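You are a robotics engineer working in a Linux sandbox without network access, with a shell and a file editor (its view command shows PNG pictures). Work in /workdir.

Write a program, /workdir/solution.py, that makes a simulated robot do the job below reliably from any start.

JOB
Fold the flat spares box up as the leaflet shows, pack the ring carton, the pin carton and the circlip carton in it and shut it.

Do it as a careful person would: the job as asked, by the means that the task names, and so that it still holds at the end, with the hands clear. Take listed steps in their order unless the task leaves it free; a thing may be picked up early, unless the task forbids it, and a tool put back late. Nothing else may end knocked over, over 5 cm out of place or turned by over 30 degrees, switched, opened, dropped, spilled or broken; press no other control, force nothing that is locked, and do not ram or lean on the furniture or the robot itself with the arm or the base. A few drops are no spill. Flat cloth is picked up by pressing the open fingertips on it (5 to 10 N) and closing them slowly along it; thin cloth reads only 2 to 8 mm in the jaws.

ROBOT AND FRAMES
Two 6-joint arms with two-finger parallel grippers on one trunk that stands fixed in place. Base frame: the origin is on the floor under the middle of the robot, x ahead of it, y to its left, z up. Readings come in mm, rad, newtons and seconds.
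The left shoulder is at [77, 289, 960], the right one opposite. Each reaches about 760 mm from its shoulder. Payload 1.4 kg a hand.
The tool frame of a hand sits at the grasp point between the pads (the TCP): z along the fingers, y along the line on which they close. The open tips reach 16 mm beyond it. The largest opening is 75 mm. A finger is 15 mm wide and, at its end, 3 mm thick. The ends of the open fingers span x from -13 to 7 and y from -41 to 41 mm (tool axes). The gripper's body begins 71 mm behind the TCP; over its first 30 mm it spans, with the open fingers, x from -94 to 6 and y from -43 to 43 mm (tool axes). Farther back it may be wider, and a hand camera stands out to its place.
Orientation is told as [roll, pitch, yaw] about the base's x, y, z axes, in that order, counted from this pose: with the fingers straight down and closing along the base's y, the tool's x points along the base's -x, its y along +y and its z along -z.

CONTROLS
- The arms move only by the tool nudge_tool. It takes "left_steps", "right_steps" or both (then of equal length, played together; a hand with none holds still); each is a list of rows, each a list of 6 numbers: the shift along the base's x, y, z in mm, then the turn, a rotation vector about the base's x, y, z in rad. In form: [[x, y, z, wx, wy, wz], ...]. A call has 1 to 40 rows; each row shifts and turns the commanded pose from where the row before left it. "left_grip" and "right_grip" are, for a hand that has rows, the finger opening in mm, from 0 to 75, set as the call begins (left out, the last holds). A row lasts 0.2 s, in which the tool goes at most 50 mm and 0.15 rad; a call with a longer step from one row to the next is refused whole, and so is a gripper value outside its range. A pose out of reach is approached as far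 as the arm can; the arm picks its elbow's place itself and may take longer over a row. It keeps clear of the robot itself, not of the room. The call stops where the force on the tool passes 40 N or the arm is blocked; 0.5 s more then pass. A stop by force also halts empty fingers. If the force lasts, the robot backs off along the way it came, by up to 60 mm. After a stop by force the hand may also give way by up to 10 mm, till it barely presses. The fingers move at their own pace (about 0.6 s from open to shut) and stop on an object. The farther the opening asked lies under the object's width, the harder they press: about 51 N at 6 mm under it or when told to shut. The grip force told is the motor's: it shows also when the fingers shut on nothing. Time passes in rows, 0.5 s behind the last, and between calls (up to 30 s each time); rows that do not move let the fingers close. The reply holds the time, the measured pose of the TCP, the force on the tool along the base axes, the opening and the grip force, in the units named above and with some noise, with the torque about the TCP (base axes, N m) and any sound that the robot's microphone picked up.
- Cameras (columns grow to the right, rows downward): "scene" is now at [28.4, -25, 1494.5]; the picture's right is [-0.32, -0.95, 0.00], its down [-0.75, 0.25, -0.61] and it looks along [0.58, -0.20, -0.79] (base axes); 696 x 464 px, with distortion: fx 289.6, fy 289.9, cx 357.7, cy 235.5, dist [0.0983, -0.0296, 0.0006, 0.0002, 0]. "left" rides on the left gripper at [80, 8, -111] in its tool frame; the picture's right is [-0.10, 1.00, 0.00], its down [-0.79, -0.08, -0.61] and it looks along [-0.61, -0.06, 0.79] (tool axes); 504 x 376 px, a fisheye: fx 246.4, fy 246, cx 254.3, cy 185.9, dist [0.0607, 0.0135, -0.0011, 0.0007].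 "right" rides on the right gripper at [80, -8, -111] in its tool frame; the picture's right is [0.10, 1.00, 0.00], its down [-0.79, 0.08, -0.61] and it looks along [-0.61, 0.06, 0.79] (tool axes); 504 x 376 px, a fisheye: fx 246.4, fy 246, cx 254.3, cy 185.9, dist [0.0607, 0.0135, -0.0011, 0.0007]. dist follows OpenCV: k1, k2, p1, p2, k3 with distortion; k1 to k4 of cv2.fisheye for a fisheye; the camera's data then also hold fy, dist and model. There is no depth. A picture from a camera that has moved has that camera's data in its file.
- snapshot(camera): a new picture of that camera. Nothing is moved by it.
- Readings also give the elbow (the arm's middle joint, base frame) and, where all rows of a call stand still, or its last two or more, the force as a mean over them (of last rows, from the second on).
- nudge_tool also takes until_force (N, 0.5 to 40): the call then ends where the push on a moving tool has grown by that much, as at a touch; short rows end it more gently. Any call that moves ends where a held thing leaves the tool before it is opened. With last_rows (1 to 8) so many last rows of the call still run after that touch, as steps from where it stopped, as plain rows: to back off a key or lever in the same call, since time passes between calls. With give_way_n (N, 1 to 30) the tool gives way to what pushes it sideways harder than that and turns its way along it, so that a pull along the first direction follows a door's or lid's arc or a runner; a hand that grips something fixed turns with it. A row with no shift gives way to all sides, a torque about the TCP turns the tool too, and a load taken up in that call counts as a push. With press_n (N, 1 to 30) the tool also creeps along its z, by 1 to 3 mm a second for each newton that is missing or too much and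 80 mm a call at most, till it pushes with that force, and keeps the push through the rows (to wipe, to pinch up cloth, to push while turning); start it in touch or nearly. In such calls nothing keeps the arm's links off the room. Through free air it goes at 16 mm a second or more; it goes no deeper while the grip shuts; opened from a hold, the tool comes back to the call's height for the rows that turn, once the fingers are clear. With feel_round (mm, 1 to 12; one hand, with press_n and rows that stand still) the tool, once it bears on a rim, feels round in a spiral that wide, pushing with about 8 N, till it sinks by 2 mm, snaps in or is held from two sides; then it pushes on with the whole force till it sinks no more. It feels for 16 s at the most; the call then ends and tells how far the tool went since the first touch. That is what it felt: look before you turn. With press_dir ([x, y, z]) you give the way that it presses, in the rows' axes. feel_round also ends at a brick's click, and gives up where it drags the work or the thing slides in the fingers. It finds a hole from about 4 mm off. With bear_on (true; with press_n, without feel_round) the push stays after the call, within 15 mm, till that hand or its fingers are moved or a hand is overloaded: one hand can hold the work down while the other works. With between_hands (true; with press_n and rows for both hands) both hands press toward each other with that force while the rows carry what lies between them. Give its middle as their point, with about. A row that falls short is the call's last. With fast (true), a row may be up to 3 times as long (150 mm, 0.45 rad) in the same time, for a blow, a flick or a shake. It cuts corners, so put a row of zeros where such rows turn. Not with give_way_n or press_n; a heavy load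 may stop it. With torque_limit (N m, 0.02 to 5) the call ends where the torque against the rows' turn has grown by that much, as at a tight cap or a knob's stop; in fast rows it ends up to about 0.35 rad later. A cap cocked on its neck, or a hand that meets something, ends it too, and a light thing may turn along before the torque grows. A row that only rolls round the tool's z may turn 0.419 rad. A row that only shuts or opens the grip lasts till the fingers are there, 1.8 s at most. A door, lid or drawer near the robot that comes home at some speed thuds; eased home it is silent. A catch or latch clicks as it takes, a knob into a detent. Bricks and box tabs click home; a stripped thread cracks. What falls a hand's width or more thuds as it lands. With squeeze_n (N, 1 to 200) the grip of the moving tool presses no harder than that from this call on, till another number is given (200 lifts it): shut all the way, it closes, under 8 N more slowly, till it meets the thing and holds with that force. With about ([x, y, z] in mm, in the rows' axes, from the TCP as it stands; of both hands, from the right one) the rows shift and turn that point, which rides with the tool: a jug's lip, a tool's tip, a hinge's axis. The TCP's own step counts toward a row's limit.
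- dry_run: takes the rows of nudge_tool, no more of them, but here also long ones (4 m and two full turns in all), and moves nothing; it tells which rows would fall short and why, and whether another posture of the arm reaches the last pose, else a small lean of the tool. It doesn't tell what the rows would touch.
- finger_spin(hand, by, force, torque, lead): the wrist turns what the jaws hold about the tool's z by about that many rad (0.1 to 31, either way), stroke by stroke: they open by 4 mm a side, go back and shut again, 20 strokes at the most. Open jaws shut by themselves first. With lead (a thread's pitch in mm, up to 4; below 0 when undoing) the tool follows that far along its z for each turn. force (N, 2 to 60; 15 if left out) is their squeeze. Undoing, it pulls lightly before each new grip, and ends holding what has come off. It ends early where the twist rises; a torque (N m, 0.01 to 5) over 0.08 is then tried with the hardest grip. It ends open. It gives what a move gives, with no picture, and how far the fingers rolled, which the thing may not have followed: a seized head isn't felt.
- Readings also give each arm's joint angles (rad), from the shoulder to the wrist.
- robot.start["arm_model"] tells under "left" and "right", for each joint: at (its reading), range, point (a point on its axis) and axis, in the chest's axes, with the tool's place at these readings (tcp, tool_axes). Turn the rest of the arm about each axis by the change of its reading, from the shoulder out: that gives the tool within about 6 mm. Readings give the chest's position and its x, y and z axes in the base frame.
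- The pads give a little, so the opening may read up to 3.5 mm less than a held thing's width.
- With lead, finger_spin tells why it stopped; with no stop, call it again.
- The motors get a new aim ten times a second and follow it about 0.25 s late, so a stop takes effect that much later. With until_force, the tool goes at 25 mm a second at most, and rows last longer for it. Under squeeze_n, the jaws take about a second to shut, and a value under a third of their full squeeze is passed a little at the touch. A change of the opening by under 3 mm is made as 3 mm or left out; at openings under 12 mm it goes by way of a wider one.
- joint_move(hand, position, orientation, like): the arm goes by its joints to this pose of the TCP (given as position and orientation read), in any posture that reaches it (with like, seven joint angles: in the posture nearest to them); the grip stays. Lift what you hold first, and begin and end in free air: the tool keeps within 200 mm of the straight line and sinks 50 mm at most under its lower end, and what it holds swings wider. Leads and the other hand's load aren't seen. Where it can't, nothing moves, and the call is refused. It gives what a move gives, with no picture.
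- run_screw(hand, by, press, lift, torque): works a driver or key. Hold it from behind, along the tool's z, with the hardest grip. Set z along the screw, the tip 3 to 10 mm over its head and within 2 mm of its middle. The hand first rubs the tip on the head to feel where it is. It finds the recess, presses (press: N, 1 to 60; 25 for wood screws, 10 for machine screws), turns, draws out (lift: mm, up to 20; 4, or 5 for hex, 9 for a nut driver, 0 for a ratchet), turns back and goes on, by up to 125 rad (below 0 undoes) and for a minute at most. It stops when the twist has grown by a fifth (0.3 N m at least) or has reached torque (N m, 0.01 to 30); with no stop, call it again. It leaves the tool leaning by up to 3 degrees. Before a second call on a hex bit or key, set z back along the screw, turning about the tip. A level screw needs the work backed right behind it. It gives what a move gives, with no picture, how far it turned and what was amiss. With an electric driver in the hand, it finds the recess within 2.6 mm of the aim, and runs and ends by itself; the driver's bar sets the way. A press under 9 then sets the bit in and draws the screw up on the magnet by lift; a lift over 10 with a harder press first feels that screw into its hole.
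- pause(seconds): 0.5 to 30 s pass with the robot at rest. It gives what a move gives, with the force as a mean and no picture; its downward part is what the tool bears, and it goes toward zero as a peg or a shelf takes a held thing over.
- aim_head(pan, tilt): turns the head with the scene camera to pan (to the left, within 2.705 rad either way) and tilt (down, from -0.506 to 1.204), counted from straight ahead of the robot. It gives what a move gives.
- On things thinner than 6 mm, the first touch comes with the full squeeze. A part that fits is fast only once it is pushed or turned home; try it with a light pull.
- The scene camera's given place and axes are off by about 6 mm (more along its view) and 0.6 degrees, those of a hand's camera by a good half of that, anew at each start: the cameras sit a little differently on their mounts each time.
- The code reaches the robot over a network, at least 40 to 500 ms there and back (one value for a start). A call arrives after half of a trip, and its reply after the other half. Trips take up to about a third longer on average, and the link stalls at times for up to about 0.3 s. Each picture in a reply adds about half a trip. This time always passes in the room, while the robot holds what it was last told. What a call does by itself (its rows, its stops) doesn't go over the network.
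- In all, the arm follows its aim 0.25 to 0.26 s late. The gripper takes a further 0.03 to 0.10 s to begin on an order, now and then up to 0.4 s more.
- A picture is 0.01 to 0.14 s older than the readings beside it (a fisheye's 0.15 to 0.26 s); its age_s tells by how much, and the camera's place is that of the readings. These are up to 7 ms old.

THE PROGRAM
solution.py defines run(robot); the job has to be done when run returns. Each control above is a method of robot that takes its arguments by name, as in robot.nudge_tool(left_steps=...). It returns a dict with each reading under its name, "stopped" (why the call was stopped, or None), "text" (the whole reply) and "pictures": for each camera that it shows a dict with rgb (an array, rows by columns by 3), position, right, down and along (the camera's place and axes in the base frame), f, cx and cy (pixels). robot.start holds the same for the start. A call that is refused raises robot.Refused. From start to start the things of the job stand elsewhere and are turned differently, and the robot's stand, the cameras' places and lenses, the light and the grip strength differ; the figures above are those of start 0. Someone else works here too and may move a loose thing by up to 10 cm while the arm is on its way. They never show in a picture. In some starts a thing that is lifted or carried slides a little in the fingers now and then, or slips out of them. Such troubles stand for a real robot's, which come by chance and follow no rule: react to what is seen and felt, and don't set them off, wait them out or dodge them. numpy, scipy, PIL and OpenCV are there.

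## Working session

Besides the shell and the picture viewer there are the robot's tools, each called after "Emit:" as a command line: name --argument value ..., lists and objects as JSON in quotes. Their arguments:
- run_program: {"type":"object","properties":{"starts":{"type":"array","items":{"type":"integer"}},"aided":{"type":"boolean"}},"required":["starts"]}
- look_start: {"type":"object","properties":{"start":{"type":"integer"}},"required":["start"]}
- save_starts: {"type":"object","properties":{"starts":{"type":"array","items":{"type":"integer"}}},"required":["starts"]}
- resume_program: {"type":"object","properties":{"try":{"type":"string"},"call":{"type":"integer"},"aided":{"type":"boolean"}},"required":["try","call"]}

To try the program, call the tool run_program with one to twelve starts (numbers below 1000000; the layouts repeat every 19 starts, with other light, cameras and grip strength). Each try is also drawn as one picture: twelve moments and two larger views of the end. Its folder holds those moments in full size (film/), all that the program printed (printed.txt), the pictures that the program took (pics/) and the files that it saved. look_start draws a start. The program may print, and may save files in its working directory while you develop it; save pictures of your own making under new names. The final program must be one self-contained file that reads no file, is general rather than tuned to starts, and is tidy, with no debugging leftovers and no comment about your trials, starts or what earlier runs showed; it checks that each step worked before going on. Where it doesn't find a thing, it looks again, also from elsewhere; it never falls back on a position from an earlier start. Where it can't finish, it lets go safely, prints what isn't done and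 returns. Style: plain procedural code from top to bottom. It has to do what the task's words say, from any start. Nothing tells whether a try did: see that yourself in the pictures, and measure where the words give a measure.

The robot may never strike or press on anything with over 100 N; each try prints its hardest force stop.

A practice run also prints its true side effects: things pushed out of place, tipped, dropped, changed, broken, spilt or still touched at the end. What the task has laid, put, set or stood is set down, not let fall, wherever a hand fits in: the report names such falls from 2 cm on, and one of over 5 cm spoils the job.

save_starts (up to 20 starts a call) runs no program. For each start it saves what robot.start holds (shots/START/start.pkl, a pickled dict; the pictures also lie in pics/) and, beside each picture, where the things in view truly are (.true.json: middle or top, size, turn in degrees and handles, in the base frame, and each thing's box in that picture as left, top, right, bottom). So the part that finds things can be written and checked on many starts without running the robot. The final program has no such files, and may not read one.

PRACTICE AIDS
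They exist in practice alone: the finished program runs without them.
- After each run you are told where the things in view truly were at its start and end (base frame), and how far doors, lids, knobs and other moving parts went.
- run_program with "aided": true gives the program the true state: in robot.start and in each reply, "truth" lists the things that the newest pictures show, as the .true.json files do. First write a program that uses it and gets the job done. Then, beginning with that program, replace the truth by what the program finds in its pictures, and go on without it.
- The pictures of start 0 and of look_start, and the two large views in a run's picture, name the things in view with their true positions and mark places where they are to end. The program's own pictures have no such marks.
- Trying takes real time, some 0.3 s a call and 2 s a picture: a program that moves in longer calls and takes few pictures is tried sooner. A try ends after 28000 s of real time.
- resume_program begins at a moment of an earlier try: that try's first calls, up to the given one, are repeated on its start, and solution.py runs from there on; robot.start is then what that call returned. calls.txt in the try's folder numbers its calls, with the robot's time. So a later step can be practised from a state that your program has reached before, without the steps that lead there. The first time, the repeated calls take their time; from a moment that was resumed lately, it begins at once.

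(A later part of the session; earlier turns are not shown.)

```bash
cd /workdir; cat src/d_motion.py src/e_survey.py src/z_dev.py dev/common.py dev/offline.py
```

```text
# ---------------------------------------------------------------- moving

ROW_SHIFT, ROW_TURN = 46.0, 0.14
MOST_LEAD = 95.0  # how far the motors' aim may lie beyond the hand before the arm counts as blocked


def lead_joints(job, hand, path, offset=0.0):
    """Aims that make the joints follow path in spite of their friction, and the way each last went."""
    arm = job.arms[hand]
    lag = joint_lag(job, hand, path)
    play = arm_errors(job, hand)[0][5]
    before, way = arm.q + play * arm.way - JOINT_FLEX * joint_strain(job, hand), arm.way.copy()
    aims = []
    for q, dead, push in zip(path, lag, offset + 0 * path):
        way = np.clip(way + (q - before) / 0.0015, -1, 1)
        aims.append(q + way * (dead - play) + push)
        before = q
    return np.array(aims), way


def rows_for(hand, aims):
    """Splits each step between aims so that no row is too long. Returns the number of rows for each step."""
    position, rot = chain(hand, aims)[:2]
    shift = np.linalg.norm(np.diff(position, axis=0), axis=1)
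    angle = np.linalg.norm(turn_between(rot[:-1], rot[1:]), axis=1)
    return np.maximum(np.ceil(np.maximum(shift / ROW_SHIFT, angle / ROW_TURN) * 1.04), 1).astype(int)


def send(job, aims, grips=None, rest=0, **options):
    """Plays joint aims (the same number for each hand named). Returns why it stopped early, or None."""
    aims = {hand: np.vstack([job.arms[hand].aim, a, np.repeat(a[-1:], rest, 0)]) for hand, a in aims.items()}
    parts = np.max([rows_for(hand, a) for hand, a in aims.items()], 0)
    times = np.r_[0, np.concatenate([k + np.arange(1, n + 1) / n for k, n in enumerate(parts)])]
    aims = {hand: np.stack([np.interp(times, np.arange(len(a)), a[:, j]) for j in range(6)], 1)
            for hand, a in aims.items()}
    for first in range(0, len(times) - 1, 40):
        call = dict(options)
        for hand, a in aims.items():
            position, rot = chain(hand, a[first:first + 41])[:2]
            rows = np.hstack([np.diff(position, axis=0), turn_between(rot[:-1], rot[1:])])
            call[hand + "_steps"] = rows.round(6).tolist()
            if first == 0 and grips and grips.get(hand) is not None:
                call[hand + "_grip"] = float(grips[hand])
            job.arms[hand].aim = a[first:first + 41][-1]
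        reply = job.robot.nudge_tool(**call)
        take_reply(job, reply)
        if reply["stopped"] or "out of reach" in reply["text"]:
            for hand in aims:
                job.arms[hand].aim, job.arms[hand].lost = job.arms[hand].q.copy(), 0.03
            return reply["stopped"] or "out of reach"
    return None


def follow(job, paths, grips=None, rest=0, free=False, pushes=None, beside=None, **options):
    """Moves true hands through poses, one for each row. With free, nothing touches them at the end."""
    aims, ways, starts = dict(beside or {}), {}, {}
    for hand, (positions, rots) in paths.items():
        q, room = motor_joints(job, hand, positions, rots)
        if room.min() < -0.03:
            raise Failed(f"the {hand} hand cannot reach where it is needed")
        offset = push_offset(hand, q, pushes[hand]) if pushes and hand in pushes else 0.0
        aims[hand], ways[hand] = lead_joints(job, hand, q, offset)
        lead = np.linalg.norm(chain(hand, aims[hand])[0] - chain(hand, q)[0], axis=1, keepdims=True)
        aims[hand] = aims[hand] - offset * np.maximum(1 - MOST_LEAD / lead, 0)
        aims[hand] = np.clip(aims[hand], JOINT_LOW + 0.005, JOINT_HIGH - 0.005)
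        starts[hand] = np.vstack([job.arms[hand].q, q])
    stopped = send(job, aims, grips, rest, **options)
    for hand in paths:
        job.arms[hand].way = ways[hand]
        if free and not stopped:
            learn_lag(job, hand, starts[hand])
    return stopped


def learn_lag(job, hand, path):
    """After a free move, corrects the aim that the robot is thought to hold, by where the joints came to rest."""
    arm = job.arms[hand]
    went = np.array([(path[-1] - path[k]) * arm.way for k in range(max(len(path) - 4, 0), len(path) - 1)]).max(0)
    clear = went > 0.006 + 2 * (arm.lost > 0.01) * JOINT_LAG
    lag = joint_lag(job, hand, arm.q)
    miss = (arm.aim - arm.q - arm.way * lag) * clear
    gain = arm.lost ** 2 / (arm.lost ** 2 + 0.003 ** 2)
    arm.aim = arm.aim - gain * miss
    arm.lag_scale = np.clip(arm.lag_scale + 0.08 * (1 - gain) * miss * arm.way / lag, 0.6, 1.6)
    arm.lost = np.hypot(np.sqrt(1 - gain * clear) * arm.lost, 0.0005)


def push_offset(hand, q, pushes):
    """How far beyond q the joints have to be aimed for the fingertips to press with these forces (N).

    Three more columns, if there are any, give a moment (N mm).
    """
    pushes = np.asarray(pushes, float)[..., None, :]
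    position, rot, points, axes = chain(hand, q)
    torques = (np.cross(axes, (position + rot @ TIP)[..., None, :] - points) * pushes[..., :3]).sum(-1)
    if pushes.shape[-1] > 3:
        torques = torques + (axes * pushes[..., 3:]).sum(-1)
    return torques / 1000 * (1 / JOINT_STIFFNESS + JOINT_FLEX)


def line(start, end, step=25.0, tip=TIP, rows=None):
    """Poses from start (left out) to end that move the point tip along a straight line."""
    a, b = place(start, tip), place(end, tip)
    rotvec = turn_between(start[1], end[1])
    rows = rows or int(max(np.linalg.norm(b - a) / step, np.linalg.norm(rotvec) / min(step / 220, 0.11))) + 1
    share = np.arange(1, rows + 1)[:, None] / rows
    rots = turn(share * rotvec) @ start[1]
    return a + share * (b - a) - rots @ tip, rots


def at_tip(point, rot, tip=TIP):
    return np.asarray(point, float) - rot @ tip, rot


def joined(*paths):
    return np.concatenate([p[0] for p in paths]), np.concatenate([p[1] for p in paths])


def settle(job, hand, pose, tip=TIP, within=1.2, tries=4):
    """Corrects a free hand till the point tip is where pose puts it."""
    for _ in range(tries):
        if np.linalg.norm(tip_place(job, hand, tip) - place(pose, tip)) < within:
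            break
        follow(job, {hand: line(tool_pose(job, hand), pose, tip=tip, rows=1)}, free=True)


def slide(job, hand, pose, step=25.0, grip=None, tip=TIP, free=True, **options):
    return follow(job, {hand: line(tool_pose(job, hand), pose, step, tip)}, {hand: grip}, free=free, **options)


def swing(job, goals, grips=None, rest=0):
    """Moves hands by their joints to true poses."""
    ends = {hand: motor_joints(job, hand, *pose)[0] for hand, pose in goals.items()}
    rows = max(int(max(np.abs(q - job.arms[hand].q).max() / 0.11,
                       np.linalg.norm(goals[hand][0] - tool_pose(job, hand)[0]) / 38)) for hand, q in ends.items()) + 2
    share = np.sin(np.arange(1, rows + 1)[:, None] / rows * 1.2) / np.sin(1.2)
    paths = {hand: true_chain(job, hand, job.arms[hand].q + share * (q - job.arms[hand].q), 0.0)[:2]
             for hand, q in ends.items()}
    return follow(job, paths, grips, rest, free=True)


def hand_rotation(heading, lean, lean_heading=None):
    """The fingers' tips lean toward lean_heading; upright, the camera looks toward heading."""
    lean_heading = heading if lean_heading is None else lean_heading
    return spin(2, lean_heading) @ spin(1, -np.asarray(lean)) @ spin(2, heading - np.asarray(lean_heading)) @ DOWN


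def bearing(hand, point):
    return np.arctan2(point[1] - ARM_BASE[hand][1], point[0] - ARM_BASE[hand][0])


def park_pose(hand):
    side = np.sign(ARM_BASE[hand][1])
    return np.array([310.0, side * 380, 1040.0]), hand_rotation(side * 0.3, 0.33)


# ---------------------------------------------------------------- finding the blank

def in_box(job, point):
    return place(box_pose(job.x), point)


def box_heading(job, way):
    """Base-frame heading of a level direction of the box frame."""
    return job.x[5] + np.arctan2(way[1], way[0])


def look(job, name):
    """Takes a picture and corrects the filter by the box's edges in it."""
    view = new_view(job, name, take_picture(job, name))
    fit = fit_box(job, view)
    view.good = fit.count >= 25 and fit.share > 0.5
    if view.good:
        absorb_fit(job, fit)
    view.fit = fit
    return view


def aim_head(job, point):
    pan = np.arctan2(point[1], point[0])
    take_reply(job, job.robot.aim_head(pan=float(pan), tilt=1.0))


def locate_blank(job):
    swing(job, {hand: park_pose(hand) for hand in HANDS}, {hand: 75 for hand in HANDS})
    for pan in (0.2, -0.3, 0.7):
        aim_head(job, [1, np.tan(pan)])
        view = new_view(job, "scene", take_picture(job, "scene"))
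        score, x, y, yaw = find_blank(job, view)
        if score < 0.5:
            continue
        job.x[[0, 1, 5]] = x, y, wrap(yaw)
        loosen(job, shift=12)
        fit = fit_box(job, view)
        if fit.share > 0.6:
            absorb_fit(job, fit)
            return
    raise Failed("the flat box was not found")


def view_pose(job, hand, target, distance, heading, lean, lean_heading):
    """The hand's pose from which its camera sees target just clear of the fingertips."""
    rot = hand_rotation(heading, lean, lean_heading)
    eye, axes = camera_mount(job, hand)
    return np.asarray(target) - rot @ (eye + distance * unit(axes @ [0, -0.2, 1])), rot


def calibrate(job, hand):
    """Looks at the flat blank from several postures, which shows the arm's and the camera's errors."""
    middle = in_box(job, [0, 30, 0])
    toward = bearing(hand, middle)
    fingers = 0
    for twist, sideways, distance in ((0, 0, 300), (0.9, 0.3, 260), (-0.9, -0.3, 260), (0, 0, 235)):
        for lean in np.arange(0, 1.0, 0.1):
            tilt = np.hypot(lean, sideways)
            pose = view_pose(job, hand, middle, distance, toward + twist, tilt, toward + np.arctan2(sideways, lean))
            pose[0][2] = max(pose[0][2], job.x[2] + 75)
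            if motor_joints(job, hand, *pose)[1] > 0.12:
                swing(job, {hand: pose}, rest=1)
                picture = take_picture(job, hand)
                if fingers < 2:
                    fingers += fit_fingers(job, hand, picture)
                fit = fit_box(job, new_view(job, hand, picture))
                if fit.share > 0.6:
                    absorb_fit(job, fit)
                break
    swing(job, {hand: park_pose(hand)})


def survey(job):
    locate_blank(job)
    for hand in HANDS:
        calibrate(job, hand)


# ---------------------------------------------------------------- DEV HARNESS
import pickle, copy, base64, time, traceback
np.set_printoptions(precision=1, suppress=True, linewidth=200)
DEV = SimpleNamespace(calls=0, log=[], truth={}, views=[], npic=0)


_out = open('out.txt', 'w')
_print = print


def print(*a, **k):
    _print(*a, file=_out, flush=True)


class Proxy:
    def __init__(self, robot):
        self._r = robot
        self.start = robot.start
        self.Refused = robot.Refused

    def __getattr__(self, name):
        f = getattr(self._r, name)

        def call(**kw):
            DEV.calls += 1
            r = f(**kw)
            if name == 'snapshot':
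                DEV.truth = {}
            for t in r.get('truth', []) or []:
                DEV.truth[t['name'].replace('flat spares box ', '')] = t
            DEV.log.append((DEV.calls, name, kw, {k: v for k, v in r.items() if k != 'pictures'}))
            if name != 'snapshot':
                extra = [l for l in r['text'].split('\n') if not l.startswith(('clock', 'left_', 'right_', 'chest', 'head pan', 'left joints', 'right joints', 'stops so far'))]
                if extra:
                    print('   [%d]' % DEV.calls, ' | '.join(extra)[:260])
            return r
        return call


TRUE_NAMES = ['left side', 'left front ear', 'left back ear', 'right side', 'right front ear', 'right back ear', 'front wall', 'wall top', 'inner wall', 'back wall', 'lid', 'lid flap', 'left lid wing', 'right lid wing']
SHORT = ['s-', 'fe-', 'be-', 's+', 'fe+', 'be+', 'fr', 'rim', 'in', 'bk', 'lid', 'flp', 'w-', 'w+']


def frozen(job):
    return {k: copy.deepcopy(v) for k, v in vars(job).items() if k not in ('robot', 'reply')}


def show(job, label=''):
    t = DEV.truth
    s = '%4d %-14s' % (DEV.calls, label)
    s += ' box %.0f %.0f %.1f y%.1f' % (*job.x[:3], job.x[5] / DEG)
    if 'flat spares box' in t:
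        b = t['flat spares box']
        s += ' (%.0f %.0f %.0f y%.0f t%.0f)' % (*b['centre'], b['yaw'], b['tilt'])
    for n, k, a in zip(TRUE_NAMES, SHORT, job.x[FOLDS] / DEG):
        tr = t.get(n, {}).get('now')
        if abs(a) > 1 or (tr and abs(tr) > 1):
            s += ' %s %.0f' % (k, a) + ('/%.0f' % tr if tr is not None else '')
    print(s)


_new_view = new_view


def new_view(job, name, picture):
    ok, buf = cv2.imencode('.png', picture['rgb'])
    DEV.views.append((DEV.calls, name, {k: v for k, v in picture.items() if k != 'rgb'}, buf, frozen(job), dict(DEV.truth)))
    return _new_view(job, name, picture)


def ckpt(job, label):
    pickle.dump((DEV.calls, frozen(job)), open('ckpt_%s.pkl' % label, 'wb'))
    print('--- %s at call %d, clock %.0f' % (label, DEV.calls, job.reply.get('clock', 0)))


def dev_job(robot):
    robot = Proxy(robot)
    if RESUME is None:
        return new_job(robot), None
    label, blob = RESUME
    DEV.calls, state = pickle.loads(base64.b64decode(blob))
    return SimpleNamespace(robot=robot, reply=robot.start, **state), label


def run(robot):
    job, label = dev_job(robot)
    try:
        for name, step in DEV_STEPS:
            if label is not None and name != label:
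                continue
            label = None
            ckpt(job, name)
            step(job)
        ckpt(job, 'end')
    except Exception:
        print(''.join(l for l in traceback.format_exc(limit=-4).splitlines(True) if l.startswith('  File') or not l.startswith(' ')))
        ckpt(job, 'fail')
    finally:
        pickle.dump((DEV.log, DEV.views), open('log.pkl', 'wb'))
def tipbox(job,h,T=TIP): return local(box_pose(job.x),tip_place(job,h,T))
def tr(name): return DEV.truth.get(TRUE_NAMES[SHORT.index(name)],{}).get('now',np.nan)
def tb(): return DEV.truth['flat spares box']['centre']+[DEV.truth['flat spares box']['yaw'],DEV.truth['flat spares box']['tilt']]
def wait(job,s): take_reply(job,job.robot.pause(seconds=s))
def cheat(job):
    for n,k in zip(TRUE_NAMES,PANELS[1:]):
        t=DEV.truth.get(n,{}).get('now')
        if t is not None: expect(job,k.name,t*DEG,1*DEG)
def trs(): return ' '.join('%s %.0f'%(k,tr(k)) for k in SHORT if abs(tr(k))>1.5 and k not in DEV.__dict__.get('quiet',()))+(' TILT %.0f'%tb()[4] if 'flat spares box' in DEV.truth and tb()[4]>1 else '')
def glance(job,hand):
    pic=take_picture(job,hand); cheat(job); loosen(job,1.0); v=new_view(job,hand,pic); fit=fit_box(job,v)
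    if fit.count>=25 and fit.share>.5: absorb_fit(job,fit)
    cheat(job); b=tb() if 'flat spares box' in DEV.truth else [0]*5
    print('%4d %s %.2f/%d box %.0f %.0f %.1f y%.1f (%.0f %.0f y%.0f)'%(DEV.calls,hand[0],fit.share,fit.count,*job.x[:3],job.x[5]/DEG,b[0],b[1],b[3]),trs())
def describe(job,p):
    if p is None: print('   no plan'); return
    B=box_pose(job.x)[1]
    print('   plan',p.hand,'cost %.2f total %.2f'%(p.cost,p.total),'at',p.at,'z',(B.T@p.rot[:,2]*100).round(),'x',(B.T@p.rot[:,0]*100).round(),'hold',getattr(p,'spot',[0,0])[:2],(B.T@p.hold_rot[:,2]*100).round())
def known(job):
    job.leaflet=(unit([1,0,-.25]),unit([1,0,-.25])@[job.x[0]+250,0,740]); job.random=np.random.default_rng(0); job.variety=0
    for c,n,kw,r in DEV.log+[(0,0,0,job.robot.start)]:
        for t in r.get('truth',[]) or []:
            if 'carton' in t['name'] and t['name'] not in job.obstacles: job.obstacles[t['name']]=(np.array(t['centre']),np.hypot(*t['size'][:2])/2)
def go(job,plan,p,f,rows=5,label=''):
    h=plan.hand; B=box_pose(job.x); here=tip_place(job,h,plan.tip); goal=in_box(job,p); f=B[1]@np.array(f,float)
    f0=getattr(plan,'f',f); s=np.linspace(0,1,rows+1)[1:,None]; F=f0+s*(f-f0); plan.f=f
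    through(job,h,here+s*(goal-here),plan.rot,plan.tip,F,F)
    print('   ',label,'aim',np.array(p,float),'F',B[1].T@f,'at',tipbox(job,h,plan.tip),trs())
def snap(job,*names):
    for n in names: take_picture(job,n)
"""loads the built solution without running it; make(start) gives a job at the true layout"""
import sys,pickle,json,glob,os
os.chdir('/tmp'); src=open('/workdir/solution.py').read(); exec(compile(src,'solution.py','exec')); print=_print
def make(s):
    st=pickle.load(open(f'/workdir/shots/{s}/start.pkl','rb')); job=new_job(SimpleNamespace(start=st))
    T={}
    for f in glob.glob(f'/workdir/shots/{s}/**/*.true.json',recursive=True):
        for t in json.load(open(f))['things']: T[t['name']]=t
    b=T['flat spares box']; job.x[[0,1,5]]=*b['centre'][:2],b['yaw']*DEG
    n=unit([1,0,-.25]) if s not in (5,18) else unit([.707,.707,-.25])
    job.leaflet=(n,n@(np.r_[job.x[:2],740]+235*unit(n*[1,1,0])))
    job.obstacles={k:(np.array(t['centre']),np.hypot(*t['size'][:2])/2) for k,t in T.items() if 'carton' in k}
    for h in HANDS: job.arms[h].q=solve_joints(h,*park_pose(h))[0]
    return job
def load(run,label):
    d=glob.glob(f'/workdir/runs/{run}*')[0]; n,state=pickle.load(open(f'{d}/ckpt_{label}.pkl','rb'))
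    return SimpleNamespace(robot=None,reply={},**state)
def views_of(run):
    d=glob.glob(f'/workdir/runs/{run}*')[0]; log,views=pickle.load(open(d+'/log.pkl','rb')); out=[]
    for c,name,pic,buf,state,truth in views:
        out.append(SimpleNamespace(call=c,name=name,pic=dict(pic,rgb=cv2.imdecode(buf,1)),job=SimpleNamespace(robot=None,reply={},**state),truth=truth))
    return log,out
```

```bash
cd /workdir; cat src/f_plan.py
```

```text
# ---------------------------------------------------------------- keeping clear

FINGER_BALLS = np.array([[x, y, z, r] for xs, y, z, r in (
    ((-4, 3), 1.4, 13, 3), ((-8.5, -2.5, 3.5), 1.9, 7, 3.5), ((-13.5, -5.5, 3), 3, 0, 4.5),
    ((-20.5, -9, 2.5), 4.2, -9, 5.5), ((-28, -13, 2), 5.8, -20, 7), ((-39.5, -19.5, 0.5), 8.3, -34, 9.5),
    ((-63, -42, -21, -1.5), 12, -51, 13)) for x in xs])
BODY_BALLS = np.array([[x, y, -79, 18] for x in (-78, -52, -26, -1) for y in (-31, 0, 31)]
                      + [[-44, 0, z, 36] for z in (-115, -150, -180)]
                      + [[88, 0, -122, 32], [50, 0, -120, 13], [22, 0, -120, 16]])
# Rows: the joint at which a link begins, a share of its length, the radius, and a shift along the wrist's axis.
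LINK_BALLS = np.array([[3, 1, 32, 85], [3, 1, 33, 45], [3, 0.5, 42, 0], [3, 0, 45, 0], [2, 0.85, 42, 0],
                       [2, 0.65, 45, 0], [2, 0.45, 50, 0], [2, 0.22, 60, 0], [2, 0, 68, 0], [1, 0.7, 48, 0],
                       [1, 0.45, 48, 0]])
RADII = np.concatenate([FINGER_BALLS[:, 3], FINGER_BALLS[:, 3], BODY_BALLS[:, 3], LINK_BALLS[:, 2]])
FINGER_SIDE = np.repeat([1, -1, 0], [len(FINGER_BALLS)] * 2 + [len(BODY_BALLS) + len(LINK_BALLS)])
NEAR_TIP = np.concatenate([FINGER_BALLS[:, 2] > -12] * 2 + [np.zeros(len(BODY_BALLS) + len(LINK_BALLS), bool)])
CAMERA_BALL = 2 * len(FINGER_BALLS) + len(BODY_BALLS) - 3
COARSE = ~NEAR_TIP | (RADII == 4.5)
SHELF_MIDDLE, SHELF_HALF = np.array([0.0, 0.0, 852.0]), np.array([168.0, 425.0, 28.0])


def turned(rot, points):
    return np.einsum("...ij,nj->...ni", rot, points)


def arm_balls(hand, q, position, rot, opening):
    """Middles of the balls that cover a hand at these poses, and its arm."""
    fingers = [FINGER_BALLS[:, :3] * [1, side, 1] for side in (1, -1)]
    spread = (rot[..., 1] * np.asarray(opening)[..., None] / 2)[..., None, :] * FINGER_SIDE[:-len(LINK_BALLS), None]
    points, axes = chain(hand, q)[2:]
    first, share = LINK_BALLS[:, 0].astype(int), LINK_BALLS[:, 1:2]
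    links = points[..., first, :] * (1 - share) + points[..., first + 1, :] * share + axes[..., 4:5, :] * LINK_BALLS[:, 3:]
    return np.concatenate([position[..., None, :] + spread + turned(rot, np.vstack(fingers + [BODY_BALLS[:, :3]])), links], -2)


def present_balls(job, hand):
    arm = job.arms[hand]
    return arm_balls(hand, arm.q, *tool_pose(job, hand), arm.opening)


def table_height(job):
    return job.x[2] - HALF_CARD


def shelf_gaps(balls):
    gaps = np.linalg.norm(np.maximum(np.abs(balls - SHELF_MIDDLE) - SHELF_HALF, 0), axis=-1) - RADII - 6
    gaps[..., -2:] = np.inf
    return gaps


def room_gaps(job, balls):
    """Each ball's distance from the table, the robot's shelf, the leaflet and the loose cartons."""
    gaps = np.minimum(shelf_gaps(balls) + RADII, job.leaflet[1] - balls @ job.leaflet[0])
    for middle, radius in job.obstacles.values():
        gaps = np.minimum(gaps, np.linalg.norm(balls - middle, axis=-1) - radius)
    own_arm = np.linalg.norm(balls[..., -6:, :] - balls[..., CAMERA_BALL, None, :], axis=-1) - RADII[-6:]
    gaps[..., CAMERA_BALL] = np.minimum(gaps[..., CAMERA_BALL], own_arm.min(-1, initial=999))
    return np.minimum(gaps, np.where(NEAR_TIP, np.inf, balls[..., 2] - table_height(job))) - RADII


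def card_gaps(poses, balls, touched=(), touching=NEAR_TIP):
    """Each ball's distance from the box. Balls marked in touching may meet the touched and the flat panels."""
    gaps = np.full(balls.shape[:-1], np.inf)
    near = balls[..., :-len(LINK_BALLS) + 5, :]
    part = gaps[..., :near.shape[-2]]
    for panel, pose in zip(PANELS, poses):
        distance = panel_distance(panel, pose, near)
        if "~" + panel.name in touched:
            continue
        elif panel.name in touched:
            distance = np.where(touching[:near.shape[-2]], np.inf, distance)
        elif pose[1][2, 2] > 0.998:
            distance = np.where(NEAR_TIP[:near.shape[-2]], np.inf, distance)
        np.minimum(part, distance, out=part)
    return gaps - RADII


def arms_gap(balls, others):
    """Least distance of each set of balls from the sets of the other arm."""
    a = balls[..., COARSE, :].astype(np.float32)
    b = others[..., COARSE, :].reshape(-1, 3).astype(np.float32)
    squares = (a * a).sum(-1)[..., None] + (b * b).sum(-1) - 2 * a @ b.T
    gaps = np.sqrt(np.maximum(squares, 0)) - np.resize(RADII[COARSE], len(b)).astype(np.float32)
    return (gaps.min(-1) - RADII[COARSE]).min(-1)


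def present_panels(job):
    return panel_poses(box_pose(job.x), job.x[FOLDS])


def crowding(gap, least, ample):
    """A cost that is 0 for an ample gap, 1 for the least that will do, and soon far more below it."""
    short = np.maximum(ample - gap, 0) / (ample - least)
    return short ** 2 + 30 * np.maximum(short - 1, 0)


def aimed_balls(hand, q, forces, opening):
    """The balls where the motors aim while they push, which the robot keeps clear of itself, and the joints' room."""
    aims = q + push_offset(hand, q, forces)
    return arm_balls(hand, aims, *chain(hand, aims)[:2], opening), np.minimum(aims - JOINT_LOW, JOINT_HIGH - aims).min(-1)


def path_costs(job, hand, positions, rots, opening, stages, forces, touched=(), touching=NEAR_TIP):
    """Rates candidate paths (first axis). stages has the panels' poses at each step (second axis)."""
    q, room = motor_joints(job, hand, positions, rots)
    costs = crowding(room.min(1), 0.06, 0.35) + 40 * (np.abs(np.diff(q, axis=1)) > 1.2).any((1, 2))
    keep = np.flatnonzero(costs < 6)
    balls = arm_balls(hand, q[keep], positions[keep], rots[keep], opening)
    gaps = room_gaps(job, balls)
    for k, poses in enumerate(stages):
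        gaps[:, k] = np.minimum(gaps[:, k], card_gaps(poses, balls[:, k], touched, touching))
    costs = costs[keep] + crowding((gaps / np.where(FINGER_SIDE != 0, 1.0, 2.0)).min((1, 2), initial=99), 3, 10)
    keep, balls, costs = keep[costs < 8], balls[costs < 8], costs[costs < 8]
    aimed, room = aimed_balls(hand, q[keep], np.broadcast_to(forces, q.shape[:2] + np.shape(forces)[-1:])[keep], opening)
    costs += crowding(room.min(1), 0.03, 0.12) + crowding(shelf_gaps(aimed).min((1, 2), initial=99), 6, 22)
    costs += crowding(MOST_LEAD - np.linalg.norm(aimed[..., 0, :] - balls[..., 0, :], axis=-1).max(1, initial=0), 0, 25)
    costs += job.variety * job.random.random(len(costs))
    return SimpleNamespace(keep=keep, costs=costs, balls=balls, aimed=aimed)


def hand_gaps(job, hand, q, opening, poses):
    """The balls of a free hand at these joint positions, and its clearance at each."""
    position, rot = true_chain(job, hand, q, 0.0)[:2]
    balls = arm_balls(hand, q, position, rot, opening)
    gaps = np.minimum(room_gaps(job, balls), card_gaps(poses, balls)).min(1)
    gaps = np.minimum(gaps, (balls[:, NEAR_TIP, 2].min(1) - table_height(job) - 6))
    other = job.arms[OTHER[hand]]
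    aimed = aimed_balls(OTHER[hand], other.aim, np.zeros(3), other.opening)[0]
    return balls, np.minimum(gaps, arms_gap(balls, np.array([present_balls(job, OTHER[hand]), aimed])) - 12)


def random_step(job, hand, q):
    """Joint positions near q, more often higher up and nearer to where the hand parks."""
    random = job.random
    position, rot = true_chain(job, hand, q, 0.0)[:2]
    home = motor_joints(job, hand, *park_pose(hand))[0]
    way = (EZ * random.uniform(0.2, 1) + unit((ARM_BASE[hand] - position) * [1, 1, 0]) * random.uniform(0, 0.7)
           + random.normal(0, 0.35, 3) * [1, 1, 0])
    step, room = motor_joints(job, hand, position + random.uniform(20, 110) * way, rot)
    if room < 0.03 or random.random() < 0.3:
        step = q + (home - q) * random.uniform(0, 0.5, 6) + random.normal(0, 0.08, 6) - [0, 0.1, 0, 0, 0, 0]
    return np.clip(step, JOINT_LOW + [0.05, 0.05, 0.45, 0.05, 0.05, 0.05], JOINT_HIGH - 0.05)


def find_route(job, hand, goal, opening):
    """Joint positions through which the hand gets clear of everything to the joints goal."""
    start, poses = job.arms[hand].q, present_panels(job)
    ends, end_gaps = hand_gaps(job, hand, np.array([start, goal]), opening, poses)

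    def clear(a, b, slack):
        balls, gaps = hand_gaps(job, hand, np.linspace(a, b, int(np.abs(b - a).max() / 0.04) + 2), opening, poses)
        need = np.linalg.norm(balls[:, None] - ends, axis=-1).max(-1) * 0.2 + np.minimum(end_gaps, 15) - 3
        return (gaps >= np.minimum(need.min(1), 18) - slack).all()

    trees, route = ([[start]], [[goal]]), [start, goal]
    for attempt in range(1200):
        slack = attempt / 100
        if attempt == 0 and clear(start, goal, slack):
            break
        tree, other = trees[attempt % 2], trees[1 - attempt % 2]
        branch = tree[job.random.integers(len(tree))]
        step = random_step(job, hand, branch[-1])
        if clear(branch[-1], step, slack):
            tree.append(branch + [step])
            meeting = other[job.random.integers(len(other) // 2, len(other))]
            if clear(step, meeting[-1], slack):
                route = (tree[-1] + meeting[::-1])[::1 - 2 * (attempt % 2)]
                break
    else:
        raise Failed(f"no clear way was found for the {hand} hand")
    short = [0]
    while short[-1] < len(route) - 1:
        short.append(next((k for k in range(len(route) - 1, short[-1] + 1, -1)
                           if clear(route[short[-1]], route[k], slack)), short[-1] + 1))
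    return [route[k] for k in short]


def travel(job, hand, pose, grip=None, speed=1.0):
    """Takes a free hand to a pose by a clear route."""
    goal, room = motor_joints(job, hand, *pose)
    if room < -0.03:
        raise Failed(f"the {hand} hand cannot reach where it is needed")
    opening = job.arms[hand].opening
    route = find_route(job, hand, goal, opening if grip is None else max(grip, opening))
    fine = np.concatenate([np.linspace(a, b, 30) for a, b in zip(route, route[1:])])
    tips = chain(hand, fine)[0]
    length = np.r_[0, np.cumsum(np.maximum(np.abs(np.diff(fine, axis=0)).max(1) / 0.1,
                                           np.linalg.norm(np.diff(tips, axis=0), axis=1) / 34) + 1e-6)] / speed
    share = np.sin(np.linspace(0, 1.25, int(length[-1] * 1.2) + 3)[1:]) / np.sin(1.25)
    q = np.stack([np.interp(share * length[-1], length, fine[:, j]) for j in range(6)], 1)
    if follow(job, {hand: true_chain(job, hand, q, 0.0)[:2]}, {hand: grip}, free=True):
        raise Failed(f"the {hand} hand met something on its way")


def stand_off(job, hand, distance=30.0):
    """Draws a hand back from what it touches."""
    arm = job.arms[hand]
    if arm.holds is not None and arm.holds[2] == 24:
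        send(job, {hand: arm.q[None]}, rest=1)
        send(job, {hand: arm.q[None]}, {hand: PINCH_OPENING}, rest=2, squeeze_n=200)
        distance = max(distance, 45)
    position, rot = tool_pose(job, hand)
    arm.holds = None
    for way in (EZ - 0.6 * rot[:, 2], EZ + unit((ARM_BASE[hand] - position) * [1, 1, 0]), -rot[:, 2]):
        goal = (position + distance * unit(way), rot)
        if motor_joints(job, hand, *goal)[1] > 0:
            break
    follow(job, {hand: line((position, rot), goal, 12)}, free=True)


def park(job, hand):
    if job.arms[hand].holds is not None:
        stand_off(job, hand)
    if np.linalg.norm(tool_pose(job, hand)[0] - park_pose(hand)[0]) > 40:
        travel(job, hand, park_pose(hand))


# ---------------------------------------------------------------- holding the box down

HOLD_FORCE = 16.0
HOLD_SPOTS = {"floor": grid_points([-64, -32, 0, 32, 64], [-40, -20, 0, 20, 40], [HALF_CARD]),
              "front": grid_points([-50, -25, 0, 25, 50], [-68], [24]),
              "rim": grid_points([-50, -25, 0, 25, 50], [-69], [49.6])}
FRONT_PANELS = ("front", "rim", "inner", "front ear-", "front ear+")
PINCH_OPENING = 38.0


def claw_points(opening, sides=(1, -1)):
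    """Points along the edges of the fingers' ends."""
    z = np.r_[np.arange(16, 6, -0.5), np.arange(6, -26, -1.5)]
    back, front, thick = (np.interp(-z, -FINGER[:, 0], FINGER[:, k]) for k in (1, 2, 3))
    edges = [np.stack([x, y, z], 1) for x in (back, front) for y in (0 * thick, thick)]
    edges += [np.array([[x, y, 16] for x in np.linspace(-5, 6, 12) for y in (0, 1.25, 2.5)])]
    return np.vstack([(np.vstack(edges) + [0, opening / 2, 0]) * [1, side, 1] for side in sides])


def lowest_point(rot, opening=0.0):
    """The tool's point that is lowest at each of these rotations."""
    points = claw_points(opening)
    points = points[points[:, 2] == 16]
    return points[turned(rot, points)[..., 2].argmin(-1)]


def hold_choices(job, hand, support, stages):
    """Ways in which the hand could press on the floor, or pinch the front wall, while the box goes through stages."""
    spots = HOLD_SPOTS[support]
    point = in_box(job, spots)
    if support == "floor":
        toward = bearing(hand, point.mean(0))
        twist, lean, sideways = grid_points([-1.5, -1, -0.5, 0, 0.5, 1, 1.5], [0, 0.2, 0.4, 0.55, 0.7, 0.85],
                                            [-0.5, -0.25, 0, 0.25, 0.5]).T
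        rots = hand_rotation(toward + twist, np.hypot(lean, sideways), toward + np.arctan2(sideways, lean))
        square = tool_choices(box_heading(job, EY), [-24, -12, 0, 12, 24], np.arange(-36, 37, 12), [90, 270])
        rots, twist = np.concatenate([rots, square]), np.r_[twist, np.ones(len(square))]
        opening, force, touched, awkward = 0, HOLD_FORCE, (), 0.03 * twist ** 2
    elif support == "rim":
        rots = tool_choices(box_heading(job, EY), [14, 22, 30, 38], np.arange(-36, 37, 12), [90, 270])
        opening, force, touched, awkward = 0, HOLD_FORCE, FRONT_PANELS, 0
    else:
        rots = tool_choices(box_heading(job, EY), [0], np.arange(-40, 41, 10), [90, 270])
        opening, force, touched, awkward = PINCH_OPENING, HOLD_FORCE / 2, FRONT_PANELS, 0
    positions = point[:, None] - np.einsum("nij,nj->ni", rots, lowest_point(rots))
    spot, pick = np.divmod(np.arange(len(spots) * len(rots)), len(rots))
    rated = path_costs(job, hand, positions.reshape(-1, 1, 3), rots[pick][:, None], opening, stages[:1], -force * EZ,
                       touched, FINGER_SIDE != 0)
    spot, pick = spot[rated.keep], pick[rated.keep]
    choices = SimpleNamespace(spots=spots[spot], rots=rots[pick], balls=rated.balls[:, 0], aimed=rated.aimed[:, 0],
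                              costs=rated.costs + 0.4 + (1 + rots[:, 2, 2] + awkward)[pick])
    arm = job.arms[hand]
    if arm.holds is not None and np.linalg.norm(spots - arm.holds, axis=1).min() < 1:
        present = dict(spots=arm.holds, rots=np.zeros((3, 3)), balls=present_balls(job, hand), costs=job.variety,
                       aimed=aimed_balls(hand, arm.aim, np.zeros(3), 0)[0])
        for key, value in present.items():
            setattr(choices, key, np.concatenate([getattr(choices, key), [value]]))
    gaps = np.min([card_gaps(poses, choices.balls, touched, FINGER_SIDE != 0).min(-1, initial=99) for poses in stages], 0)
    choices.costs += crowding(gaps, 4, 14)
    return choices


def hold_strain(job, spots, points, forces):
    """How near the floor, held at each of the spots, comes to tipping or turning under forces at points."""
    box = box_pose(job.x)
    points, forces = local(box, points), forces @ box[1]
    down = HOLD_FORCE - forces[:, 2]
    centres = (HOLD_FORCE * spots[:, None] - forces[:, 2:] * points + forces * points[:, 2:]) / down[:, None]
    twists = np.cross(points - spots[:, None], forces)[..., 2] / down
    return (crowding(-outside(PANELS[0], centres).max(1), 5, 45)
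            + 0.5 * (np.abs(twists).max(1) / 20) ** 2)


def best_few(rated, count):
    """Indices into rated of its cheapest candidates whose hands lie well apart."""
    costs, picks = rated.costs.copy(), []
    body = rated.balls[:, rated.balls.shape[1] // 2, [CAMERA_BALL, CAMERA_BALL - 1]].reshape(len(costs), 6)
    while len(picks) < count and len(costs) and costs.min() < 10:
        picks.append(costs.argmin())
        costs[np.linalg.norm(body - body[picks[-1]], axis=1) < 75] = np.inf
    return picks


def pair_up(job, options, support, stages):
    """Picks the best of the working hand's options that leaves the other hand a way to hold the support down."""
    choices, best = {}, None
    for option in sorted(options, key=lambda o: o.cost):
        if best and option.cost >= best.total:
            break
        helper = OTHER[option.hand]
        if support is None:
            other = job.arms[helper]
            option.hold_rot = np.zeros((3, 3))
            option.total = (option.cost + crowding(arms_gap(present_balls(job, helper), option.balls), 20, 50)
                            + crowding(arms_gap(aimed_balls(helper, other.aim, np.zeros(3), other.opening)[0], option.aimed), 14, 30))
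            best = option if best is None or option.total < best.total else best
            continue
        if helper not in choices:
            choices[helper] = hold_choices(job, helper, support, stages)
        holds = choices[helper]
        if len(holds.costs) == 0:
            continue
        costs = holds.costs + (support == "floor") * hold_strain(job, holds.spots, option.points, option.forces)
        order = np.argsort(costs)[:600]
        costs = costs[order] + crowding(arms_gap(holds.balls[order], option.balls), 20, 50)
        order, costs = order[np.argsort(costs)[:150]], np.sort(costs)[:150]
        costs += crowding(arms_gap(holds.aimed[order], option.aimed), 14, 30)
        option.total = option.cost + costs.min()
        pick = order[costs.argmin()]
        option.spot, option.hold_rot = holds.spots[pick], holds.rots[pick]
        if best is None or option.total < best.total:
            best = option
    if best is None or best.total > 14:
        raise Failed("the hands cannot both get at the box")
    return best


def press_down(job, hand, spot, rot):
    """Holds the box down with the shut fingers of one hand."""
    tip = lowest_point(rot)
    if job.arms[hand].holds is not None:
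        stand_off(job, hand)
    travel(job, hand, at_tip(in_box(job, spot) + 22 * EZ, rot, tip), 0)
    if spot[2] > HALF_CARD:
        glance(job, hand)
        settle(job, hand, at_tip(in_box(job, spot) + 16 * EZ, rot, tip), tip)
    path = line(tool_pose(job, hand), at_tip(in_box(job, spot), rot, tip), tip=tip, rows=4)
    path = joined(path, *[(path[0][-1:], path[1][-1:])] * 7)
    job.arms[hand].holds = spot
    if follow(job, {hand: path}, pushes={hand: -HOLD_FORCE * np.array([0, 0, 0, 0.03, 0.08, 0.15, 0.3, 0.5, 0.7, 0.87, 1])[:, None] * EZ}):
        raise Failed(f"the {hand} hand could not hold the box down")
    job.arms[hand].hold_aim = job.arms[hand].aim.copy()


def pinch_front(job, hand, spot, rot):
    """Holds the box by its front wall."""
    tip = lowest_point(rot) * [1, 0, 1]
    if job.arms[hand].holds is not None:
        stand_off(job, hand)
    pose = at_tip(in_box(job, spot), rot, tip)
    travel(job, hand, (pose[0] - rot[:, 2] * 45 / -rot[2, 2], rot), PINCH_OPENING)
    glance(job, hand)
    pose = at_tip(in_box(job, spot), rot, tip)
    slide(job, hand, pose, 12)
    job.arms[hand].holds = spot
    send(job, {hand: job.arms[hand].aim[None]}, {hand: 0}, rest=5, squeeze_n=32)
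    if not 5 < job.arms[hand].opening < 14:
        raise Failed(f"the {hand} hand missed the front wall")
    through(job, hand, [tool_pose(job, hand)[0] - EZ] * 4, rot, np.zeros(3), np.outer([0.1, 0.2, 0.35, 0.5], -HOLD_FORCE * EZ))
    job.arms[hand].hold_aim = job.arms[hand].aim.copy()


def take_hold(job, plan):
    """Puts the helping hand where the plan wants it, if it is not there yet."""
    helper = OTHER[plan.hand]
    if job.arms[plan.hand].holds is not None:
        stand_off(job, plan.hand)
    if plan.hold_rot.any():
        pose = at_tip(in_box(job, plan.spot), plan.hold_rot)
        balls = arm_balls(helper, motor_joints(job, helper, *pose)[0], *pose, 0)
        if arms_gap(balls, present_balls(job, plan.hand)) < 45:
            park(job, plan.hand)
        (pinch_front if plan.spot[2] == 24 else press_down)(job, helper, plan.spot, plan.hold_rot)
```

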